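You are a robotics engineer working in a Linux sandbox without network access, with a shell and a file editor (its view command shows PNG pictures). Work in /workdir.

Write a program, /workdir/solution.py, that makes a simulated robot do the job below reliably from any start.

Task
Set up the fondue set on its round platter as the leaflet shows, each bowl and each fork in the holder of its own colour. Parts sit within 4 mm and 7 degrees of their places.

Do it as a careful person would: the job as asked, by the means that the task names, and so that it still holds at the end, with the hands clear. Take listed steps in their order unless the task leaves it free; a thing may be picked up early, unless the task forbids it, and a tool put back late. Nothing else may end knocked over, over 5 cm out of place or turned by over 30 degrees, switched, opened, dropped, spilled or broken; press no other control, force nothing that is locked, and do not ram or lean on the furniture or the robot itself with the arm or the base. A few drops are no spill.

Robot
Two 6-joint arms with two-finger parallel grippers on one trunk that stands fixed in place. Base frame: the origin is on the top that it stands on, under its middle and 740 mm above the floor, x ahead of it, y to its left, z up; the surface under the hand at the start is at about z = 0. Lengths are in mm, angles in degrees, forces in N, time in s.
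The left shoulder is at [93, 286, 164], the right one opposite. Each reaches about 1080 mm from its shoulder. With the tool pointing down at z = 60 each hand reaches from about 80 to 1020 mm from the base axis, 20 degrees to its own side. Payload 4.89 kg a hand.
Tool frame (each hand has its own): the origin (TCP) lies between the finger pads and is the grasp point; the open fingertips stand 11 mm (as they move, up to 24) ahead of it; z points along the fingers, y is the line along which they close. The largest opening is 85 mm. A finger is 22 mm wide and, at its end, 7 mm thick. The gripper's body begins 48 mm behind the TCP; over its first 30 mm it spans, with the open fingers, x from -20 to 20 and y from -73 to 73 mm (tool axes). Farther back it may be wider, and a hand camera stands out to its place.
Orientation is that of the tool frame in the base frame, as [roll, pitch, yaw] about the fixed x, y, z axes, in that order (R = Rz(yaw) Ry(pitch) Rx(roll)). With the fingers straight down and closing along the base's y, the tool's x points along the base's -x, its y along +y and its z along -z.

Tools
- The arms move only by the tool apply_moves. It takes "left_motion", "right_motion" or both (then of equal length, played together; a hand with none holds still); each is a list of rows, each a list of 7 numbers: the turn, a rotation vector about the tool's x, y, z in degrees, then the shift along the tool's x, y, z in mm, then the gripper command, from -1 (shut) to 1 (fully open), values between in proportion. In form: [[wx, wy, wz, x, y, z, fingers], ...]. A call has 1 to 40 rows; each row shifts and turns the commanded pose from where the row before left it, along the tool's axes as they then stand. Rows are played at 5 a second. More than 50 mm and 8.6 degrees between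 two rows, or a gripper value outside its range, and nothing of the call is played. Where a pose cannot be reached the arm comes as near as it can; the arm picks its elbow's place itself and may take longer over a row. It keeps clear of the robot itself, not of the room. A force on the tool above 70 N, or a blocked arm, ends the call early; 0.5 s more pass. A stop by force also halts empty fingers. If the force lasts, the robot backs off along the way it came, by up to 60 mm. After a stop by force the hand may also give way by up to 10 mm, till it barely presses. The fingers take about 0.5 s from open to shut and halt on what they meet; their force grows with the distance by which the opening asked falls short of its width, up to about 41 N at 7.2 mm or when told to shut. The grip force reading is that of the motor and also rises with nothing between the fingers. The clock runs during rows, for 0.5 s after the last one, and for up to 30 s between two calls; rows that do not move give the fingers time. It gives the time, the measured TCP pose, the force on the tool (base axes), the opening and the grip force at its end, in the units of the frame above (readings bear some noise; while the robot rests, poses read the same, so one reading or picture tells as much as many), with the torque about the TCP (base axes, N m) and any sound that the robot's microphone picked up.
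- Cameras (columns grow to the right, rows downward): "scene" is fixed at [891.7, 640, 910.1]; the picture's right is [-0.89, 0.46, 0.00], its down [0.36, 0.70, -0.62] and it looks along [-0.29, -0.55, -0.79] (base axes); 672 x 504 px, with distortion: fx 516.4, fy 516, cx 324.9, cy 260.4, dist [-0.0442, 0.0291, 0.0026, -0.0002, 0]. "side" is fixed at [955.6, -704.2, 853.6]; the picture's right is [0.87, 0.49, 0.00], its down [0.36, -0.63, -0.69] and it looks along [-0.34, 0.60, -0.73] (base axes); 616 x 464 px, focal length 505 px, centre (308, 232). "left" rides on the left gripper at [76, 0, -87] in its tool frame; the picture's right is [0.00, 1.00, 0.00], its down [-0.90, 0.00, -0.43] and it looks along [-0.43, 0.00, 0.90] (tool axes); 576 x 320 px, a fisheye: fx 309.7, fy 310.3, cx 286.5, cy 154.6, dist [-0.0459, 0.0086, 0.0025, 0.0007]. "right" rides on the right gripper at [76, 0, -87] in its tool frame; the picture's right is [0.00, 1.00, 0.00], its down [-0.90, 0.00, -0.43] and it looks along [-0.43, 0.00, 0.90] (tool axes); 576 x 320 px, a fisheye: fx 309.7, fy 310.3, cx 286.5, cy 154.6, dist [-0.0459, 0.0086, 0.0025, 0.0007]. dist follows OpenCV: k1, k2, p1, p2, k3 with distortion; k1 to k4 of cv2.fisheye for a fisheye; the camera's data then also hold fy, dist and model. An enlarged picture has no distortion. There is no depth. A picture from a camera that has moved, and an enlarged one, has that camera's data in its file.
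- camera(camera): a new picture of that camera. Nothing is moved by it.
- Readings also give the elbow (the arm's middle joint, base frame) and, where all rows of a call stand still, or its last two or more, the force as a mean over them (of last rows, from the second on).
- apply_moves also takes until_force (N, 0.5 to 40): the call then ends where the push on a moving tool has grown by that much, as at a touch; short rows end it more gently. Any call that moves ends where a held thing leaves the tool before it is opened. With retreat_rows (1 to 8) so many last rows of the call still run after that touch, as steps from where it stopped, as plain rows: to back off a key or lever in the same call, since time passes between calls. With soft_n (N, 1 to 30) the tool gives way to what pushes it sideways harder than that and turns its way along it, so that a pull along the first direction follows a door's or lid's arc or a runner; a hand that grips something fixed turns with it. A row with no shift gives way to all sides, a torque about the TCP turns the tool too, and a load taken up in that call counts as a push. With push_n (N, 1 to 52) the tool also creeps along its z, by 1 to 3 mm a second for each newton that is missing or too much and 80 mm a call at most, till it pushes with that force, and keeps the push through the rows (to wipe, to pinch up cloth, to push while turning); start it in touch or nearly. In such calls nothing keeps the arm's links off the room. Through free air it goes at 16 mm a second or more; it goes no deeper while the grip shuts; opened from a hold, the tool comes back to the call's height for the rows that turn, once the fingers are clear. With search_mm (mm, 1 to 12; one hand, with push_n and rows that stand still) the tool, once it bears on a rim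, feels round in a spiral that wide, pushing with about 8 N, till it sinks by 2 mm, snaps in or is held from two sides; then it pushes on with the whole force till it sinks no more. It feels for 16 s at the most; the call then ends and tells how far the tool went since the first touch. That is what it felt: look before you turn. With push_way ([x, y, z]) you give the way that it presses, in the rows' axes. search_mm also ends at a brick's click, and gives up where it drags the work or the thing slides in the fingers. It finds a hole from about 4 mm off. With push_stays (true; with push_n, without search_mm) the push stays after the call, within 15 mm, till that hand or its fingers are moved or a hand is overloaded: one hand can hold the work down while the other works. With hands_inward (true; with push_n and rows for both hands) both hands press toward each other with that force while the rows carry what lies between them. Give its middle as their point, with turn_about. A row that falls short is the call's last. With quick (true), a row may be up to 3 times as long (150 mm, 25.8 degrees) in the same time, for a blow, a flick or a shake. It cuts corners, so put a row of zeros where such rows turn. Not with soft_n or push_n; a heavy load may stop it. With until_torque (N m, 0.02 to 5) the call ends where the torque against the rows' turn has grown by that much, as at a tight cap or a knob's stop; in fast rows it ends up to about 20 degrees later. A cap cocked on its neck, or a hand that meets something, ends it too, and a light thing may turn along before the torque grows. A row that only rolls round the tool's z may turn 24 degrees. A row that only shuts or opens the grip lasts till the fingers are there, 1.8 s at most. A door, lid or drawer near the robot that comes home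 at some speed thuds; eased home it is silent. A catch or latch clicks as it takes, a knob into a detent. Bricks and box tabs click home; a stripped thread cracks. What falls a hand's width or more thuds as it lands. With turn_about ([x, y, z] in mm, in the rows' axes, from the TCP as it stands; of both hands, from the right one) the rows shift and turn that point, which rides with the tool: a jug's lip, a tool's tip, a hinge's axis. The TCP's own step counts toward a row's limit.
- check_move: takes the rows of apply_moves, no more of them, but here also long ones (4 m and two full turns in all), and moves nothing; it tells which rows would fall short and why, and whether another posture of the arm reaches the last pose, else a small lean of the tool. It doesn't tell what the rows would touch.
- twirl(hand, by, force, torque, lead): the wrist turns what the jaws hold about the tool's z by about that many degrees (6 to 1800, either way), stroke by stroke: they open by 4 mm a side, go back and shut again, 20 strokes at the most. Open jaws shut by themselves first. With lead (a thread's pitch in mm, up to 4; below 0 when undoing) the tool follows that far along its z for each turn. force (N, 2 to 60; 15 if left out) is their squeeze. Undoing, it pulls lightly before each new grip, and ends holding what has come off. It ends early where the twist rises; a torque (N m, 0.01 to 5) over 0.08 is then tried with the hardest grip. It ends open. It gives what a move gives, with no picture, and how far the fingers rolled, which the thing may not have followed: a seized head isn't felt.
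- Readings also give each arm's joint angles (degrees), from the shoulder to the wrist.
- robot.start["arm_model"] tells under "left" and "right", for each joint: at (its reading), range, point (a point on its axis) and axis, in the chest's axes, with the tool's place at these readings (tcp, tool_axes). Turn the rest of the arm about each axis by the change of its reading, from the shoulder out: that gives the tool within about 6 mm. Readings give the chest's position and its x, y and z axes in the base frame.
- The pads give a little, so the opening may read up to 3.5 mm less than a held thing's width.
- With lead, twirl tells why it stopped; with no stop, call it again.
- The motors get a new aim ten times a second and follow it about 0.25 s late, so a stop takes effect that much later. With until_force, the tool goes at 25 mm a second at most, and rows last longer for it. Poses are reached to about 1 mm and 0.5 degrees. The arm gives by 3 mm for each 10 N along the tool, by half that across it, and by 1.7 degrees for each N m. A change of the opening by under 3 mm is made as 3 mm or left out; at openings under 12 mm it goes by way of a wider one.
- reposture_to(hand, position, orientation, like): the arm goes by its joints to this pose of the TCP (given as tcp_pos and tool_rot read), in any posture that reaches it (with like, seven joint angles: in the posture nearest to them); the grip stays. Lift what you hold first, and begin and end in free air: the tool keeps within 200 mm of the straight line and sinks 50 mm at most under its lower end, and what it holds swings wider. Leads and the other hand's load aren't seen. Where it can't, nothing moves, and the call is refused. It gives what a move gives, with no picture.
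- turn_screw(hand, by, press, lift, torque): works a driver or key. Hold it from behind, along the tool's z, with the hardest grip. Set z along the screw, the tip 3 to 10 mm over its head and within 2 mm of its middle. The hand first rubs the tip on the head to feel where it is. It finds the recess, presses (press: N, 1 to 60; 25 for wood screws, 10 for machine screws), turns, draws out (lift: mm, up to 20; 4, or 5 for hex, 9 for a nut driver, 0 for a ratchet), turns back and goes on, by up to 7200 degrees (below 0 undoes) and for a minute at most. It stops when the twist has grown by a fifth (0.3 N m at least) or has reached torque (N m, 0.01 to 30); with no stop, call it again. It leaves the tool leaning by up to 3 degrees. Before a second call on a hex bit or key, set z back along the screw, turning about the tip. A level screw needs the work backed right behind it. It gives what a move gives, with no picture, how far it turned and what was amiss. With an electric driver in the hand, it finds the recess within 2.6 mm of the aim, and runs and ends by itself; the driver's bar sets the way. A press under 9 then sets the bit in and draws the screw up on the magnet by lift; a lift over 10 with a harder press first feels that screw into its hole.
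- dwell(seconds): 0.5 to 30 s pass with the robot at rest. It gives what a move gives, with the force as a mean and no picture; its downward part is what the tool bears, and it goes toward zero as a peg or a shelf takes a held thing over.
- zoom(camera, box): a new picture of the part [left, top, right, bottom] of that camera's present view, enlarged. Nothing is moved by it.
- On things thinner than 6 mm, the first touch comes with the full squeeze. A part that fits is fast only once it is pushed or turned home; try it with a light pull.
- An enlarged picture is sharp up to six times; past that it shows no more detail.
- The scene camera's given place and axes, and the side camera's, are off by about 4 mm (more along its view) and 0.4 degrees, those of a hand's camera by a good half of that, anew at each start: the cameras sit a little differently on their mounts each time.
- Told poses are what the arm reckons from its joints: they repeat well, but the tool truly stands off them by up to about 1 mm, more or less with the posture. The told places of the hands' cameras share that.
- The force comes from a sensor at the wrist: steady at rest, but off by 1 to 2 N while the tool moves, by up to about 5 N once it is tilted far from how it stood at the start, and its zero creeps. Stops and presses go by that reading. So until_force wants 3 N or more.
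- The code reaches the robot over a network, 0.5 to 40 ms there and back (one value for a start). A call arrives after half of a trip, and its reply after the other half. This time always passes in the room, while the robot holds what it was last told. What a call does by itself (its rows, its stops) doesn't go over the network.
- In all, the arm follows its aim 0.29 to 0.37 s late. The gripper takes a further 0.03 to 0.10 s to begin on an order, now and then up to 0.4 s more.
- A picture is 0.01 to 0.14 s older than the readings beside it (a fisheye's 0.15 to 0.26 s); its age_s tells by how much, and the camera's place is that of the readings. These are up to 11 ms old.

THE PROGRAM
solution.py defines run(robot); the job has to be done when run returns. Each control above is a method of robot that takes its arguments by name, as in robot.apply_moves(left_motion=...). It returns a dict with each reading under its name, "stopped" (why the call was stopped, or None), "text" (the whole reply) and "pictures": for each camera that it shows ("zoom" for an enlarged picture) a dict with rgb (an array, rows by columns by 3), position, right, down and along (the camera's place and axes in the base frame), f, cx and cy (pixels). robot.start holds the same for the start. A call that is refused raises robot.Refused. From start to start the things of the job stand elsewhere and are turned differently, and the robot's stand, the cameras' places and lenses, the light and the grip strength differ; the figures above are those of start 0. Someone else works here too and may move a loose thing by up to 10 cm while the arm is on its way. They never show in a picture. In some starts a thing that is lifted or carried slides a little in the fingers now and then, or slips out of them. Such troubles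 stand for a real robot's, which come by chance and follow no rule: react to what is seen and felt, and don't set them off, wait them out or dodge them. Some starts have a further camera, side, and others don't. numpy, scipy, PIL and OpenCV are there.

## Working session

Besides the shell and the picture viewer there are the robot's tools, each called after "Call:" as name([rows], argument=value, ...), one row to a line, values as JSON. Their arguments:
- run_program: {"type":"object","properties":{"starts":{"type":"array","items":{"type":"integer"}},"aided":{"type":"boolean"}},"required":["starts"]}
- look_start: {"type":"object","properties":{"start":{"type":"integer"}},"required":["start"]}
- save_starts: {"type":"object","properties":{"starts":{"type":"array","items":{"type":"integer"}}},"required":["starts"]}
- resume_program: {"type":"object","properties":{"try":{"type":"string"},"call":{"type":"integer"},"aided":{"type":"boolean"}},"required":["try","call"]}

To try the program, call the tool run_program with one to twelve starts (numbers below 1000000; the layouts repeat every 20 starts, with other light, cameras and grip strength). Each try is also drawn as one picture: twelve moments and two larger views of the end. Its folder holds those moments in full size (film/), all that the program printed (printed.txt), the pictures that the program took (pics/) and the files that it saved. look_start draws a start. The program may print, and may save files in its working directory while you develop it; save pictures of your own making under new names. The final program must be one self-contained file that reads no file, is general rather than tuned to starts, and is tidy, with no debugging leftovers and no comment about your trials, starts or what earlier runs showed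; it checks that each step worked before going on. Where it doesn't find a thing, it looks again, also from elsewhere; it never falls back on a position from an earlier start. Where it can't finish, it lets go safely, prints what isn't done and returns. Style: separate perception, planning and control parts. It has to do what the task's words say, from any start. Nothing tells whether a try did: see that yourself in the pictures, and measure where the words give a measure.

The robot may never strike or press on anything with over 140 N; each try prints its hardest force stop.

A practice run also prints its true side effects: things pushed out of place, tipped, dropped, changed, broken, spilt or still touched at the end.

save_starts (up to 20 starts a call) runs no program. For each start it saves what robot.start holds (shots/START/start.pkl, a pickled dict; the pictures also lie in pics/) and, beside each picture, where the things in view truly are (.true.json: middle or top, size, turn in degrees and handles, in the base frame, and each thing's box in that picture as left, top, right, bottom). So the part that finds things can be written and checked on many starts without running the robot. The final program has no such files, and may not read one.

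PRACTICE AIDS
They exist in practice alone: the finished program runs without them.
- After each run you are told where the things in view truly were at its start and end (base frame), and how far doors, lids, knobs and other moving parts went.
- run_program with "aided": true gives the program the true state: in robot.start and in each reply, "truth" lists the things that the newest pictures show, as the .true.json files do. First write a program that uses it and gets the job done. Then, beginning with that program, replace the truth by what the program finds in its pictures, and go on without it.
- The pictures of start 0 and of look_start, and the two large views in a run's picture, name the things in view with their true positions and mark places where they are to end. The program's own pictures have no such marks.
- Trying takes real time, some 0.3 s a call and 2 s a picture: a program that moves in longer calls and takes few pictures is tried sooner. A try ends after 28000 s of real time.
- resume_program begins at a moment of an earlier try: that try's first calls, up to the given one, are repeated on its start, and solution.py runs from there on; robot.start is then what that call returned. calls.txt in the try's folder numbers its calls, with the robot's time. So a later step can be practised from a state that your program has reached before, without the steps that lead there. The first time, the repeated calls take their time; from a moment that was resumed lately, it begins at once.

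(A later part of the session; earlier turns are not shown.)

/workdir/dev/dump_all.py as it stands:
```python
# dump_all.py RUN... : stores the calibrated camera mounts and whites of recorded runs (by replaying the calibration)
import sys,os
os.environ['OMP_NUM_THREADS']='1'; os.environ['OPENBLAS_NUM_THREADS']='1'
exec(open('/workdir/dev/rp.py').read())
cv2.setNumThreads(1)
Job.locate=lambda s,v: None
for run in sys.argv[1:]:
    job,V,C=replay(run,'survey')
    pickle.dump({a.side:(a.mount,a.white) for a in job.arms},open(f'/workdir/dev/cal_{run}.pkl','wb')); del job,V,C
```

```bash
cd /workdir && cat src/6_*.py; head -260 src/7_*.py
```

```text
# =============================================================================
# Control: moving a hand, feeling with it, taking pictures
# =============================================================================

class Mishap(Exception):
    """A step did not go as planned."""


class OutOfReach(Mishap):
    """A move was not begun because the arm has no room for it."""


class NoRoom(Mishap):
    """The fingers cannot get round a part."""


class Arm:
    """One arm with its gripper and camera. All moves start from the measured pose."""

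    def __init__(self, robot, side):
        self.robot, self.side = robot, side
        self.reading = robot.start
        self.sign = 1 if side == "left" else -1
        self.limb = Limb(robot.start["arm_model"][side]["point"][0][:2])
        self.asked, self.parked, self.white = WIDEST, False, (200, 200, 200)
        self.held = self.origin = None      # the held part's pose in the tool frame, and where it was taken from
        self.lens = robot.start["pictures"][side]
        self.mount = inv(self.pose) @ camera_pose(self.lens)

    def _read(self, name):
        return np.array(self.reading[f"{self.side}_{name}"], float)

    @property
    def pose(self):
        axes = Rotation.from_euler("xyz", self._read("tool_rot"), degrees=True).as_matrix()
        return frame(self._read("tcp_pos"), axes)

    @property
    def opening(self):
        return float(self._read("grip_width"))

    def holds(self, width):
        """Whether the fingers are shut on something of this width."""
        return abs(self.opening - width) < 4.5 and self.opening > self.asked + 0.8

    def _play(self, steps, **options):
        """Plays steps (turn and shift); returns why they were stopped, if they were."""
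        command = float(np.clip(2 * self.asked / WIDEST - 1, -1, 1))
        rows = [[float(value) for value in step] + [command] for step in steps]
        for first in range(0, len(rows), 40):
            motion = {f"{self.side}_motion": rows[first:first + 40]}
            try:
                self.reading = self.robot.apply_moves(**motion, **options)
            except self.robot.Refused as refusal:
                raise Mishap(f"a move was refused: {refusal}") from refusal
            if self.reading["stopped"]:
                return self.reading["stopped"]
        return None

    def _steps(self, goals, stride, swing):
        steps, now = [], self.pose
        least = min(0.0, self.limb.spare(now)) - 5
        for goal in goals:
            for pose in self.limb.way(now, goal, stride, swing):
                if self.limb.spare(pose) < least:
                    raise OutOfReach(f"the {self.side} arm has no room to get there")
                step = inv(now) @ pose
                steps.append([*rotation_vector(step), *step[:3, 3]])
                now = pose
        return steps

    def move(self, *goals, stride=30.0, swing=8.0, rest=2):
        """Goes through free air by way of these poses."""
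        stop = self._play(self._steps(goals, stride, swing) + [np.zeros(6)] * rest)
        miss = norm(self.pose[:3, 3] - goals[-1][:3, 3])
        if stop or miss > 15:
            raise Mishap(f"the {self.side} hand fell short by {miss:.0f} mm ({stop})")

    def feel(self, goal, force, stride):
        """Goes toward the goal until something pushes back; tells whether it did."""
        return bool(self._play(self._steps([goal], stride, 2.0), until_force=force))

    def push(self, goal):
        """Goes a short way to the goal, giving way to what is there, and returns the force on the tool."""
        self.move(goal, stride=3, rest=4)
        return self._read("mean force")

    def probe(self, force, radius):
        """Presses down and feels round in a spiral for a hole."""
        self._play([np.zeros(6)] * 10, push_n=force, search_mm=radius, push_way=(-self.pose[2, :3]).tolist())

    def rest(self, rows=3):
        self._play([np.zeros(6)] * rows)

    def set_fingers(self, opening, rows=3):
        self.asked = float(np.clip(opening, 0, WIDEST))
        self.rest(rows)

    def look(self, points=None):
        """An enlarged picture that takes in these points, or the middle of the view."""
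        height, width = self.lens["rgb"].shape[:2]
        low, high = np.array([(width - height) / 2, 0]), np.array([(width + height) / 2, height])
        if points is not None:
            local = carry(inv(self.pose @ self.mount), points)
            aside = norm(local[:, :2], axis=1, keepdims=True) + 1e-6
            angle = np.arctan2(aside, local[:, 2:])
            pixels = local[:, :2] / aside * self.lens["f"] * angle * (1 + self.lens["dist"][0] * angle ** 2)
            pixels = np.clip(pixels + [self.lens["cx"], self.lens["cy"]], [60, 0], [width - 60, height])
            size = np.clip(np.ptp(pixels, axis=0).max(), 96, [width - 120, height])
            low = np.clip((pixels.min(0) + pixels.max(0) - size) / 2, 0, [width, height] - size)
            high = low + size
        picture = self.robot.zoom(camera=self.side, box=[int(v) for v in (*low, *high)])["pictures"]["zoom"]
        return View(picture, self.pose, self.mount, self.opening, self.white)



# =============================================================================
# The job
# =============================================================================

class Job:
    """Finds the parts, fits them one by one in the leaflet's order, and checks each step."""
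    SWEEP = ((520, 410, 20), (400, 410, 25), (400, 150, 25), (520, 150, 20), (630, 150, 12), (630, 410, 12))
    SWEEP_SHIFTS = ((0, 0), (-30, 50), (-15, -45))
    TRIES = 9

    def __init__(self, robot):
        self.arms = [Arm(robot, side) for side in ("left", "right")]
        self.scene = Scene()
        self.sweep_shifts = cycle(self.SWEEP_SHIFTS)

    # ---- getting about

    def other(self, arm):
        return self.arms[arm is self.arms[0]]

    def rise(self, arm):
        arm.move(way_up(arm.limb, arm.pose, 330), rest=0)

    def park(self, arm):
        if not arm.parked:
            self.rise(arm)
            arm.move(camera_at(450, 480 * arm.sign, 470), rest=0)
            arm.parked = True

    def take_turn(self, arm):
        self.park(self.other(arm))
        arm.parked = False

    def travel(self, arm, goal, terrain, part=None):
        load = carry(arm.held, part.kind.hull) if part else np.zeros((0, 3))
        arm.move(*route(terrain, arm.limb, arm.pose, goal, max(arm.opening, arm.asked), load))

    # ---- looking round

    def sweep(self):
        """Views from above of the whole table, as a list for each arm; each sweep looks from other places."""
        views, (ahead, aside) = {}, next(self.sweep_shifts)
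        for arm in self.arms:
            self.take_turn(arm)
            self.rise(arm)
            arm.asked, views[arm] = WIDEST, []
            for x, y, pitch in self.SWEEP:
                with suppress(OutOfReach):
                    arm.move(camera_at(x + ahead, (y + aside) * arm.sign, 470, pitch=pitch))
                    views[arm].append(arm.look())
        return views

    def calibrate(self, arm, sweep):
        """Finds where the hand's camera really sits, from views of the platter with the hand turned."""
        self.take_turn(arm)
        arm.white = white_of(sweep)
        x, y = self.scene.platter[:2, 3]
        for height in (260, 280):
            views = []
            for tool in [camera_at(x - 40, y, height + 160, pitch=18)] + [
                    shift(x, y, height) @ turn(z=yaw) @ DOWN @ shift(50, aside)
                    for yaw, aside in ((-90, 0), (0, -90), (0, 90), (90, 0))]:
                arm.move(tool)
                views.append(arm.look())
            solved = hand_eye(views, self.scene.platter)
            if solved:
                arm.mount, self.scene.platter = solved
                for view in sweep + views:
                    view.mount, view.white = arm.mount, arm.white
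                trace("calibrated", arm.side, pt(arm.mount), pt(solved[1]))
                return views
        raise Mishap(f"the {arm.side} camera could not be calibrated")

    def survey(self):
        """The first look round: finds the platter, calibrates the cameras on it, and finds all else."""
        scene, sweeps = self.scene, self.sweep()
        views = sum(sweeps.values(), [])
        scene.platter = find_platter(Overview(views))
        if scene.platter is None:
            raise Mishap("the platter was not found")
        for arm in self.arms:
            close = self.calibrate(arm, sweeps[arm])
        scene.parts = parts_list(holder_colours(close, scene.platter, RING_PLACES, 27.2, 6),
                                 holder_colours(close, scene.platter, TUBE_PLACES, 8.7, 60))
        scene.parts[-5:] = sorted(scene.parts[-5:], key=lambda part: scene.seat_of(part)[1, 3])
        del close
        self.locate(views)

    def take_stock(self):
        """Looks round again and brings the whole scene up to date."""
        scene, views = self.scene, sum(self.sweep().values(), [])
        found = fit(views, scene.assembly(), scene.platter, (10, 10, 0, 0, 0, 4))
        trace("stock", pt(found.pose), found.score)
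        platter = found.pose if found.score > 0.2 else find_platter(Overview(views))
        if platter is None:
            raise Mishap("the platter was not found")
        scene.platter = platter
        self.locate(views)

    def look_round(self):
        """Looks over the table, again and from other places as long as something is not found."""
        for _ in self.SWEEP_SHIFTS:
            try:
                self.take_stock() if self.scene.parts else self.survey()
            except Mishap as mishap:
                print(f"Looking round: {mishap}")
                continue
            if all(part.pose is not None for part in self.scene.parts):
                return

    def locate(self, views):
        """Notes where the mats, the leaflet and the loose parts are, and which fitted parts have left their places."""
        scene, overview = self.scene, Overview(views)
        scene.mats, scene.leaflet = find_mats(views, scene.platter), find_leaflet(views, scene.platter) or scene.leaflet
        for arm, corners in product(self.arms, scene.leaflet):
            arm.limb.obstacle = board_points(corners, 15)
        loose = [part for part in scene.parts if not part.fitted]
        for part in loose:
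            part.pose = None
        for part in sorted(loose, key=lambda part: (part.sort == "cup", -part.kind.radius)):
            found = self.spot(overview, part)
            scene.note_loose(part, found and found.pose)
        for part in reversed(scene.parts):
            if part.fitted and not (part.cover and part.cover.fitted):
                self.recheck(overview, part)

    def recheck(self, overview, part):
        """Takes a fitted part as loose again if it does not show in its place but clearly somewhere else."""
        kind, scene, lean = part.kind, self.scene, 8 * bool(part.kind.lean)
        there = fit(overview.views, kind.model, scene.pose_of(part), (2, 2, 1, lean, lean, 0), scene.solids(part),
                    count=1000)
        trace("  there?", part.name, there.score, len(there.scores))
        if there.score < 0.23:
            found = self.spot(overview, part)
            if found and found.merit > 0.7 and apart(found.pose, scene.pose_of(part)) > 8:
                scene.note_loose(part, found.pose)
            elif there.scores and there.score < 0.1 and not found:
                scene.note_loose(part, None)

    def spot(self, overview, part):
        """The fit of a loose part, if the overview shows it; unlikely places, and those tried in vain, count less."""
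        best, most, terrain = None, 0.0, self.scene.terrain(part)
        for rank, fits in enumerate(self.searches(overview, part)):
            for found in fits:
                misses = sum(apart(found.pose, pose) < 30 for pose in part.missed_at)
                merit = found.merit - 0.1 * misses - 0.015 * rank
                rests = terrain.bears(carry(found.pose, part.kind.hull))
                if merit > most and found.score > 0.2 and found.paint > 0.45 and rests:
                    best, most = found, merit
                    trace("  spot", part.name, rank, pt(found.pose), found.score, found.paint)
            if most > (0.92 if part.upset else 0.75):
                break
        return best

    def searches(self, overview, part):
        """Fits of a loose part, from one search after the other: first where it is most likely."""
        scene, kind, others = self.scene, part.kind, self.scene.solids(part)
        low, raised = (0.0, MAT_TOP, PLATTER_TOP + 3), np.arange(40.0, 141, 20)

        def vacant(on_platter=None):
            return lambda place: scene.is_vacant(place, part) and on_platter in (None, scene.is_on_platter(place))

        def anywhere(place):
            return scene.is_vacant(place, part, 12)

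        yield find_parts(overview, kind, part.paint, vacant(False), low[:2])
        for pose in [scene.seat_of(part)] + [part.left_at] * (part.left_at is not None):
            yield find_near(overview.views, kind, part.paint, pose, others)
        if not kind.bar:
            yield find_parts(overview, kind, part.paint, vacant(True), low[2:], others)
        if kind.waists:
            yield find_fallen(overview, kind, kind.flank or part.paint[0][0], vacant(), others, low)
        if kind.bar:
            yield find_fallen(overview, kind, part.paint[0][0], anywhere, others, (low[2], *raised), 6)
        else:
            for supports in (low[1:], *raised.reshape(-1, 2)):
                yield find_parts(overview, kind, part.paint, anywhere, supports, others)

    # ---- taking a part up

    def plan_grip(self, arm, part, planned=None):
        """The best grip on a loose part, and whether it is the planned one and leaves the hand room."""
        scene, kind, seen, limb = self.scene, part.kind, part.pose, arm.limb
        source, target = scene.terrain(part), scene.terrain(part, part.holder, other_hand=False)
        if part.has_fallen:
            plans = [(pose, [(cross_grip(kind), 0.0)], lambda held: 0.0) for pose in kind.poses_alike(seen) if kind.stand]
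            places = open_places(source, limb, scene.mats)
            plans.append((seen, loose_grips(kind, seen), lambda held: choose_rest(source, limb, kind, places, held)[2]))
        else:
            plans = [(seen, grips(kind), lambda held: choose_spin(target, limb, kind, scene.seat_of(part), held)[1])]
        choices = [(*choose_grip(source, limb, part.opening, pose, options, planned if pose is seen else None, onward),
                    pose) for pose, options, onward in plans]
        grip, cost, part.pose = min(choices, key=lambda choice: choice[1])
        if grip is None:
            raise Mishap(f"the {arm.side} arm cannot reach it")
        trace("grip", part.name, pt(part.pose @ grip @ DOWN), cost)
        return grip, part.pose is seen and np.array_equal(grip, planned) and cost < TOUCHING

    def inspect(self, arm, part, grip):
        """Looks at a loose part from the side and from over its grip, and ends hovering there."""
        kind, terrain, others = part.kind, self.scene.terrain(), self.scene.solids(part)
        arm.asked, views, hover = part.opening, [], part.raised(kind.clearance) @ grip
        if part.has_fallen:
            hover = upright(hover, hover[2, 3] + kind.radius) @ DOWN
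        for tool in viewpoints(terrain, arm.limb, part.pose, kind, hover, arm.asked):
            self.travel(arm, tool, terrain)
            views.append(arm.look(surroundings(kind, part.pose, 12)))
        found = close_fit(views, kind, part.paint, part.pose, others, part.upset)
        trace("inspect", part.name, pt(found.pose), np.array(found.scores) * 100, painted(views, part.paint, found.pose))
        if len(found.scores) < 2 or min(found.scores) < 0.2:
            part.missed_at.append(part.pose)
            raise Mishap("it is not where it was seen")
        self.scene.note_loose(part, found.pose)

    def approach(self, arm, part):
        """Comes to hover over a loose part, looks at it closely, and returns the grip for it."""
        grip, _ = self.plan_grip(arm, part)
        for _ in range(4):
            self.inspect(arm, part, grip)
            grip, settled = self.plan_grip(arm, part, grip)
            if settled:
                return grip
        raise NoRoom("there is no room to take hold of it")

    def grasp(self, arm, part, grip):
        """Goes down round the part, shuts the fingers, and notes its pose in them."""
        kind, tool = part.kind, part.pose @ grip
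        if part.has_fallen:
            self.travel(arm, part.raised(kind.clearance) @ grip, self.scene.terrain())
        arm.move(part.raised(kind.clearance - 14) @ grip)
        touched = arm.feel(tool, 6, 5)
        trace("at grip", touched, (inv(tool) @ arm.pose)[:3, 3])
        if touched and norm(arm.pose[:3, 3] - tool[:3, 3]) > 3:
            raise NoRoom("the fingers met something on the way down")
        view = arm.look(surroundings(kind, part.pose, 8))
        found = fit([view], kind.shown(part.pose), part.pose, (3, 3, 2, 1, 1, 2 * bool(kind.period)),
                    self.scene.solids(part), (0, 0, kind.tips), count=1000)
        trace("  confirm", pt(inv(part.pose) @ found.pose), found.score, painted([view], part.paint, found.pose))
        if found.score < 0.22:
            raise Mishap("it is no longer between the fingers")
        arm.held, arm.origin = squeezed(inv(arm.pose) @ part.pose, grip), part.pose
        arm.set_fingers(kind.width - 12, 4)
        self.check_hold(arm, part)

    def lift(self, arm, part):
        rise = part.kind.stand.height + 12 if part.is_standing_rod else 20
        arm.move(part.raised(rise) @ inv(part.pose) @ arm.pose, stride=10)
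        if part.has_fallen and part.kind.stand:
            arm.move(way_out(self.scene.terrain(part), arm.limb, part.kind, arm.pose, arm.held), stride=10)
        trace("lifted", arm.opening)
        self.check_hold(arm, part)

    def check_hold(self, arm, part):
        if not arm.holds(part.kind.width):
            raise Mishap("the fingers do not hold it")

    def shove(self, arm, part):
        """Pushes a lying rod a little way with the fingertips, so that they get room to take it."""
        terrain = self.scene.terrain()
```

```bash
cd /workdir && tail -n +261 src/7_*.py
```

```text
        poses = choose_shove(self.scene.terrain(part), arm.limb, part.kind, part.pose)
        if poses is None:
            raise Mishap("it is wedged in")
        arm.move(shift(z=40) @ arm.pose, stride=15)
        arm.set_fingers(0)
        self.travel(arm, shift(z=25) @ poses[0], terrain)
        if not arm.feel(poses[0], 4, 3):
            arm.feel(poses[1], 4, 3)
        trace("shoved", pt(poses[0] @ DOWN), poses[1][:3, 3], arm.pose[:3, 3])
        arm.move(shift(z=40) @ arm.pose, stride=15)

    def lay_down(self, arm, part):
        """Lays a fallen part down at a flat place with room round it, turned as far upright as the hand can."""
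        terrain = self.scene.terrain(part)
        places = open_places(terrain, arm.limb, self.scene.mats)
        pose, tool, cost = choose_rest(terrain, arm.limb, part.kind, places, arm.held)
        if cost >= TOUCHING:
            raise Mishap("there is no room to lay it down")
        trace("lay down", pt(pose), pt(tool @ DOWN), cost)
        self.travel(arm, shift(z=12) @ tool, terrain, part)
        self.check_hold(arm, part)
        touched = arm.feel(shift(z=-8) @ tool, 4, 1.5)
        trace("    laid", touched, (arm.pose - tool)[:3, 3])
        part.left_at = pose
        self.let_go(arm, part)

    def hand_over(self, giver, part):
        """Holds a rod that was lying upright, lets the other hand take it from above, and returns that arm."""
        scene, taker = self.scene, self.other(giver)
        terrain = scene.terrain(part)
        self.travel(giver, meeting_pose(terrain, giver.limb, taker.limb, giver.held, part.kind.hull), terrain, part)
        self.check_hold(giver, part)
        part.pose, taker.parked = giver.pose @ giver.held, False
        trace("presented", pt(part.pose), giver.pose[:3, 3])
        with scene.keeping_off(hand_bulk(giver.pose, giver.opening)):
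            self.grasp(taker, part, self.approach(taker, part))
        taker.origin, giver.held = part.stood_at, None
        giver.set_fingers(45)
        giver.move(giver.pose @ shift(z=-WITHDRAWAL), stride=15)
        self.travel(giver, camera_at(450, 480 * giver.sign, 470), terrain)
        giver.parked = True
        return taker

    # ---- setting a part down

    def see_held(self, arm, part, goal):
        """Looks at the held part over its goal and updates its pose in the fingers, which it may have slid in.

        A fork is seen end on, so that a slide and a swing look alike; it is reckoned anew only after a touch.
        """
        self.check_hold(arm, part)
        views = [arm.look(np.vstack([surroundings(part.kind, pose, 10) for pose in (arm.pose @ arm.held, goal)])),
                 arm.look()]
        if not part.kind.lean:
            arm.held = held_pose(views, part.kind, arm.held)
        return views

    def see_platter(self, views, part, pose):
        """Updates the poses of the platter and the part's holder from views that show the part at this pose."""
        scene, hiding = self.scene, placed(part.kind.model, pose)
        found = fit(views, scene.assembly(part), scene.platter, (6, 6, 3, 0, 0, 3), hiding)
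        trace("  platter", pt(found.pose), np.array(found.scores) * 100)
        if found.score < 0.2:
            raise Mishap("the platter is not where it was seen")
        scene.platter = found.pose
        if part.holder:
            found = fit(views, part.holder.kind.model, scene.pose_of(part.holder), (2.5, 2.5, 0, 0, 0, 0),
                        scene.solids(part, part.holder) + hiding, count=500)
            trace("  holder", (found.pose - scene.platter)[:2, 3], found.score)
            if found.score > 0.25:
                scene.note_fitted(part.holder, found.pose)

    def lower(self, arm, part, goal, depth):
        """Lowers the held part by touch into a holder of this depth; lifts it again unless it went home."""
        kind, tool = part.kind, goal @ inv(arm.held)

        def gap():
            return arm.pose[2, 3] - tool[2, 3]

        arm.move(shift(z=depth + kind.slack + 1.5) @ tool, stride=10)
        touched = arm.feel(tool if kind.fall else shift(z=-15) @ tool, 5, 1.5)
        trace("    gap", touched, (arm.pose - tool)[:3, 3])
        if kind.firm and gap() > kind.slack:
            arm.probe(10, 4)
            trace("    probed", (arm.pose - tool)[:3, 3])
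        self.check_hold(arm, part)
        stop = gap()
        if stop <= kind.slack and (touched or kind.fall) and (not kind.lean or self.is_in_tube(arm)):
            return True
        slide = max(wrap(stop, depth), -4) if kind.lean and touched else 0.0     # it met the rim or the floor
        arm.move(shift(z=depth + HOVER + slide - gap()) @ arm.pose, stride=10)
        if kind.lean:
            arm.held = swung_fork(arm.look(surroundings(kind, arm.pose @ arm.held, 10)), arm.held @ shift(z=-slide))
        return False

    def is_in_tube(self, arm):
        """Whether the lowered fork meets a wall on both sides; beside its tube it would go down just as far."""
        standing = arm.pose
        arm.move(shift(z=2) @ standing, rest=0)
        left, right = (arm.push(shift(z=2) @ standing @ shift(y=side)) for side in (-5.5, 5.5))
        arm.move(shift(z=2) @ standing, stride=3)
        trace("    walls", left @ standing[:3, :3], right @ standing[:3, :3], (inv(standing) @ arm.pose)[:3, 3], rotation_vector(inv(standing) @ arm.pose), arm.opening)
        return (left - right) @ standing[:3, 1] > 1.5

    def lean(self, arm, part):
        """Rests a fork against the rim of its holder, on its foot; let go upright, it would topple and skid."""
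        foot = frame((arm.pose @ arm.held)[:3, 3]) @ turn(z=heading(arm.pose))
        outward = np.sign(foot[:2, 1] @ (foot - self.scene.platter)[:2, 3])
        leant = foot @ shift(y=outward * (part.kind.play + 0.9)) @ turn(x=-outward * part.kind.lean)
        arm.move(leant @ inv(foot) @ arm.pose, stride=2)
        arm.feel(shift(z=-8) @ arm.pose, 4, 1)

    def seat(self, arm, part):
        """Carries the part to its holder, lowers it until it is home, and lets go."""
        scene, kind = self.scene, part.kind
        spin, _ = choose_spin(scene.terrain(part, part.holder), arm.limb, kind, scene.seat_of(part), arm.held)

        def goal(height=0.0):
            return shift(z=kind.fall + height) @ scene.seat_of(part) @ turn(z=spin)

        trace("seat", pt(goal() @ inv(arm.held) @ DOWN), _)
        self.travel(arm, goal(kind.depth + HOVER) @ inv(arm.held), scene.terrain(part), part)
        for offset in offsets(kind):
            views = self.see_held(arm, part, goal())
            self.see_platter(views, part, arm.pose @ arm.held)
            if not kind.period:
                spin = heading(inv(scene.seat_of(part)) @ arm.pose @ arm.held)
            if self.lower(arm, part, shift(*offset) @ goal(), kind.depth):
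                if kind.lean:
                    self.lean(arm, part)
                part.left_at = goal(-kind.fall)
                return self.let_go(arm, part)
        raise Mishap("it does not go into its holder")

    def let_go(self, arm, part):
        kind, arm.held = part.kind, None
        arm.set_fingers(max(arm.asked, max(arm.opening, kind.width) + NARROW))
        arm.move(shift(z=kind.clearance + 5) @ arm.pose, stride=15)

    def verify(self, arm, part):
        """Looks whether the part that was let go sits in its place."""
        scene, kind, part.pose = self.scene, part.kind, None
        place = inv(scene.platter) @ part.left_at
        arm.set_fingers(WIDEST)
        views = [arm.look(), arm.look(surroundings(kind, part.left_at, 28 if kind.lean else 14))]
        self.see_platter(views, part, part.left_at)
        found = seated_fit(views[1], kind, part.paint, scene.platter @ place, scene.solids())
        if found is None:
            raise Mishap("it does not sit in its place")
        scene.note_fitted(part, found.pose)

    def put_back(self, arm, part):
        """Sets a held part down where it was taken from."""
        if arm.origin is None:
            raise Mishap("there is no place to put it back")
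        part.pose, kind = arm.origin, part.kind
        goal = part.left_at = part.home()
        rise = kind.stand.height + HOVER if part.is_standing_rod else 20
        self.travel(arm, shift(z=rise) @ goal @ inv(arm.held), self.scene.terrain(part), part)
        for offset in offsets(kind) if part.is_standing_rod else ():
            self.see_held(arm, part, goal)
            if self.lower(arm, part, shift(*offset) @ goal, kind.stand.height):
                return
        arm.feel(shift(z=-15) @ goal @ inv(arm.held), 5, 2)

    def free_hand(self, arm, part):
        """After a mishap: sets down what the hand holds, opens it and draws it back."""
        arm.rest()
        if arm.held is not None and arm.holds(part.kind.width):
            try:
                self.take_turn(arm)
                self.put_back(arm, part)
            except Mishap:
                if arm.holds(part.kind.width):
                    arm.feel(shift(z=-(arm.pose @ arm.held)[2, 3] - 5) @ arm.pose, 5, 4)
        self.let_go(arm, part)

    # ---- the whole

    def install(self, part):
        """One try at a part: it ends seen in its place, or lying better if it had fallen, or in a mishap."""
        if part.pose is None:
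            raise Mishap("it was not found")
        arm = min(self.arms, key=lambda arm: norm(carry(part.pose, (0, 0, part.kind.tips))[:2] - arm.limb.base))
        self.take_turn(arm)
        try:
            grip = self.approach(arm, part)
            if self.scene.is_seated(part, part.pose):
                return self.scene.note_fitted(part, part.pose)
            self.grasp(arm, part, grip)
        except NoRoom:
            if part.has_fallen and part.kind.stand:
                return self.shove(arm, part)
            raise
        self.lift(arm, part)
        if part.has_fallen:
            if not np.array_equal(grip, cross_grip(part.kind)):
                return self.lay_down(arm, part)
            arm = self.hand_over(arm, part)
        self.seat(arm, part)
        self.verify(arm, part)

    def assemble(self):
        """Fits the parts in the leaflet's order; within one step, one that keeps failing waits for the others.

        After each mishap, and at the end, everything is looked over again.
        """
        tries = Counter()
        while missing := [part for part in self.scene.parts if not part.fitted]:
            part = min((part for part in missing if part.sort == missing[0].sort), key=lambda part: tries[part] // 3)
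            tries[part] += 1
            if tries[part] > self.TRIES:
                return
            try:
                self.install(part)
            except Mishap as mishap:
                print(f"{part.name}: {mishap}")
                trace("MISHAP", part.name, mishap)
                part.upset = True
                for arm in sorted(self.arms, key=lambda arm: arm.held is not None):
                    with suppress(Mishap):
                        if not arm.parked:
                            self.free_hand(arm, part)
            if not part.fitted or len(missing) == 1:
                self.look_round()

    def run(self):
        self.look_round()
        self.assemble()
        for arm in self.arms:
            with suppress(Mishap):
                self.park(arm)
        missing = [part.name for part in self.scene.parts if not part.fitted]
        if missing or not self.scene.parts:
            print("Not done:", ", ".join(missing) or "everything")
        else:
            print("The fondue set is complete.")


def run(robot):
    Job(robot).run()
```

```bash
cd /workdir && cat dev/ed.py && cat dev/j7.py && cat dev/res.py && cat dev/wrap.py && cat dev/t.sh && nproc && free -g
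```

```text
def sub(f,*pairs):
    import glob
    f=glob.glob(f'/workdir/src/{f}_*.py')[0]; s=open(f).read()
    for a,b in zip(pairs[::2],pairs[1::2]):
        assert s.count(a)==1,(s.count(a),a); s=s.replace(a,b)
    open(f,'w').write(s)
def between(f,a,b,new):
    import glob
    f=glob.glob(f'/workdir/src/{f}_*.py')[0]; s=open(f).read(); assert s.count(a)==1,(s.count(a),a); i=s.index(a); j=s.index(b,i) if b else len(s)
    open(f,'w').write(s[:i]+new+s[j:])


def run(robot):
    """lets parts fall on their way now and then"""
    job = Job(robot) if 'RUN' not in globals() else prepare(robot)
    rng = np.random.default_rng(int(robot.start['pictures']['left']['rgb'].sum()) % 100000 + SEED)
    travel, install, dropped = job.travel, job.install, set()
    def fall(arm, goal, terrain, part=None):
        if part is None or part.upset or part in dropped or rng.random() > CHANCE.get(part.sort, 0):
            return travel(arm, goal, terrain, part)
        dropped.add(part)
        steps = arm._steps(route(terrain, arm.limb, arm.pose, goal, arm.opening, carry(arm.held, part.kind.hull)), 30, 8)
        k = int(rng.integers(3, len(steps) - 2)); shut = 2 * arm.asked / WIDEST - 1; arm.asked = min(WIDEST, part.kind.width + 10)
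        rows = [[*map(float, s), shut if i < k else 2 * arm.asked / WIDEST - 1] for i, s in enumerate(steps[:k + 3])]
        if not part.kind.stand and not part.kind.wall:
            lean = rng.choice([-1, 1]) * rng.uniform(0, 8)
            for row in rows[k - 3:k]:
                row[1] += lean; row[:3] = [float(a * min(1, 8.4 / (norm(row[:3]) + 1e-6))) for a in row[:3]]
        for i in range(0, len(rows), 40): arm.reading = arm.robot.apply_moves(**{arm.side + '_motion': rows[i:i + 40]})
        trace('DROP', part.name, k, len(steps), pt(arm.pose @ arm.held))
        raise Mishap('dropped')
    job.travel = fall
    job.look_round()
    while True:
        job.assemble()
        missing = [p for p in job.scene.parts if not p.fitted]
        if not missing: break
        part = max((p for p in missing if p.sort == missing[0].sort), key=lambda p: (p.upset, len(p.missed_at)))
        print('GIVEN UP', part.name); trace('GIVEN UP', part.name)
        if part.sort not in ('tin', 'crown', 'bowl', 'guard', 'fork'): break
        job.scene.parts.remove(part)
    for arm in job.arms:
        with suppress(Mishap): job.park(arm)


# resumes in the middle of a job: RUN = recording whose calibration is used, DONE = number of fitted parts, PL = platter (x, y, heading)
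def prepare(robot):
    import pickle
    if 'CASES' in globals(): globals().update(min(CASES, key=lambda c: abs(c['T'] - robot.start['time'])))
    s = pickle.load(open(f'/workdir/runs/{RUN}/calls.pkl', 'rb'))[2]
    for p in s['pictures'].values(): p['rgb'] = cv2.imdecode(p['rgb'], 1)
    s.update({k: v for k, v in robot.start.items() if k != 'pictures'}); robot.start = s
    job = Job(robot); cal = pickle.load(open(f'/workdir/dev/cal_{RUN}.pkl', 'rb')); sc = job.scene
    for a in job.arms: a.mount, a.white = cal[a.side]; a.asked = a.opening
    sc.platter = shift(*PL[:2]) @ turn(z=PL[2])
    sc.parts = parts_list(['red', 'yellow', 'green', 'blue', 'purple'], ['green', 'blue', 'purple', 'red', 'yellow'])
    sc.parts[-5:] = sorted(sc.parts[-5:], key=lambda part: sc.seat_of(part)[1, 3])
    for p in sc.parts[:DONE]: p.pose, p.fitted = p.seat, True
    return job
def run(robot):
    job = prepare(robot)
    for p in job.scene.parts: p.upset = p.name in globals().get('UPSET', ())
    install = job.install
    def stop(part):
        if job.scene.parts.index(part) >= globals().get('UPTO', 99): raise SystemExit
        install(part)
    job.install = stop
    with suppress(SystemExit): job.run()


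# ---- development wrapper (records every call) ----
import pickle as _pk, traceback as _tb, time as _time
class _Rec:
    def __init__(s, robot):
        s._r = robot; s.start = robot.start; s.Refused = robot.Refused; s._f = open('calls.pkl', 'wb'); s.n = 0; s.t = 0
        s._put('start', {}, robot.start)
    def _put(s, name, kw, rep):
        rep = dict(rep)
        if 'pictures' in rep: rep['pictures'] = {k: dict(v, rgb=cv2.imencode('.png', np.asarray(v['rgb']))[1]) for k, v in rep['pictures'].items()}
        _pk.dump((name, kw, rep), s._f); s._f.flush()
    def __getattr__(s, name):
        def call(**kw):
            rep = getattr(s._r, name)(**kw); s.n += 1; s.t = rep.get('time', s.t); s._put(name, kw, rep); return rep
        return call
_REC = [None]
def trace(*a):
    np.set_printoptions(precision=1, suppress=True, linewidth=200)
    print(f'[{_REC[0].n} t{_REC[0].t:.0f}]', *[round(float(x), 2) if isinstance(x, (float, np.floating)) else x for x in a], file=_LOG, flush=True)
def pt(T): return '(%.1f %.1f %.1f h%.1f t%.1f)' % (*T[:3, 3], heading(T), tilt(T))
_run = run
def run(robot):
    global _LOG
    _LOG = open('trace.txt', 'w')
    _REC[0] = _Rec(robot); t0 = _time.process_time()
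    try: _run(_REC[0])
    except Exception: _tb.print_exc(); _tb.print_exc(file=_LOG)
    print('calls', _REC[0].n, 'sim', _REC[0].t, 'cpu', round(_time.process_time() - t0))
#!/bin/bash
# t.sh run [from-call]
cat /workdir/runs/$1/trace.txt | sed 's/^\[\([0-9]*\) t[0-9]*\]/\1/' | awk -v a=${2:-0} -v b=${3:-99999} '($1+0>=a && $1+0<=b) || $1+0==0' | cut -c1-${W:-140}
2
               total        used        free      shared  buff/cache   available
Mem:               3           0           3           0           0           3
Swap:              0           0           0
```

```bash
cd /workdir && cat dev/dump_lying.py | head -40; cat dev/hl.py
```

```text
exec(open('/workdir/dev/hl.py').read())
out=[]
for run in sys.argv[1:]:
    L=[]
    for l in open(f'/workdir/runs/{run}/trace.txt'):
        m=re.search(r'\[(\d+) .*inspect (.*?) \((\S+) (\S+) (\S+) h(\S+) t(\S+)\)',l)
        if m and m[2].split()[-1] in('leg','fork') and float(m[7])>50 and float(m[4])<560: L.append((int(m[1]),m[2],[float(x) for x in m.groups()[2:]]))
    V=rviews(run,{k for n,_,_ in L for k in range(n-4,n+1)}); C=load(run)
    for n,name,x in L:
        ks=[k for k in sorted(V) if k<=n][-2:]
        T=C[n][2].get('truth') or []; T=T.get('things',[]) if isinstance(T,dict) else T
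        vs=[dict(rgb=C[k][2]['pictures']['zoom']['rgb'],f=V[k].focal,c=V[k].centre,tool=V[k].tool,mount=V[k].mount,opening=V[k].opening,white=V[k].white) for k in ks]
        out.append(dict(run=run,n=n,name=name,x=x,views=vs,truth=truth_at(run,n,name.split()[-1]),platter=[t for k,t,_ in tr(run,'stock|platter') if k<=n][-1]))
    del V,C
pickle.dump(out,open('/workdir/dev/lying.pkl','wb')); print(len(out))
for o in out: print(o['run'],o['n'],o['name'],o['x'],[(t['name'],t.get('middle'),t.get('top')) for t in o['truth'] or []][:3])
exec(open('/workdir/dev/rp.py').read())
def mkview(d):
    v=View.__new__(View); v.image=d['rgb'].astype(np.float32); v.size=np.array(v.image.shape[1::-1]); v.focal=d['f']; v.centre=d['c']
    v.tool,v.mount,v.opening,v.white=d['tool'],d['mount'],d['opening'],d['white']; v._fields={}; v._paints={}; return v
def held(sort=None):
    for f in sorted(glob.glob('/workdir/dev/held_*.pkl')):
        for d in pickle.load(open(f,'rb')):
            if sort in(None,d['sort']): d['run']=f.split('held_')[1][:-4]; d['views']=[mkview(v) for v in d['views']]; yield d
import re
def rviews(run,ks=None):
    """calibrated views of a recording (needs dev/dump_all.py)"""
    C=load(run)
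    if 'left' not in C[0][2].get('pictures',{}): C[0][2].update({k:v for k,v in pickle.load(open('/workdir/shots/0/start.pkl','rb')).items() if k in('pictures','arm_model')})
    cal=pickle.load(open(f'/workdir/dev/cal_{run}.pkl','rb')); arms={h:Arm(Fake(C),h) for h in cal}; V={}
    for i,(n,kw,rep) in enumerate(C):
        if n=='apply_moves':
            for h in arms:
                if h+'_motion' in kw: arms[h].reading=rep
        if n=='zoom' and (ks is None or i in ks):
            p=rep['pictures']['zoom']; a=arms[kw['camera']]; m,w=cal[a.side]
            V[i]=View(p,a.pose,m,a.opening,w); V[i].side=a.side
    return V
def tr(run,pat):
    """(call, pose, line) of trace lines that match"""
    out=[]
    for l in open(f'/workdir/runs/{run}/trace.txt'):
        if re.search(pat,l):
            m=re.search(r'\((\S+) (\S+) (\S+) h(\S+) t',l); x=[float(a) for a in m.groups()] if m else [0]*4
            out.append((int(l[1:].split()[0]),shift(*x[:3])@turn(z=x[3]),l.strip()))
    return out
def truth_at(run,n,name,_c={}):
    if run not in _c:
        f=open(f'/workdir/runs/{run}/calls.pkl','rb'); L=[]
        while True:
            try: r=pickle.load(f)[2]
            except Exception: break
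            T=r.get('truth') or []; L.append(T.get('things',[]) if isinstance(T,dict) else T)
        _c[run]=L
    for k in range(n,-1,-1):
        t=[t for t in _c[run][k] if name in t['name']]
        if t: return t
def crop(v,p,r=70,items=(),tag=''):
    p=np.array(p,float); u=v.project(p[None])[0]; s=v.scale(p)*r
    M=np.float32([[200/s,0,200-u[0]*200/s],[0,200/s,200-u[1]*200/s]]); im=cv2.warpAffine(v.rgb,M,(400,400))
    for m,T in items:
        o=Outline(v,m,T)
        if len(o.points):
            for w in o.pixels(T[None])[0]: cv2.circle(im,tuple(int(a) for a in M@[*w,1]),1,(0,255,255),-1)
    cv2.putText(im,str(tag),(3,16),0,.55,(255,255,0),2); return im
def crops(run,a,b,p,r=70,items=(),most=4):
    V=rviews(run,set(range(a,b+1))); L=[(k,v) for k,v in V.items() if v.shows(np.array([p],float))[0]]
    return [crop(v,p,r,items,k) for k,v in L[:most]]
```

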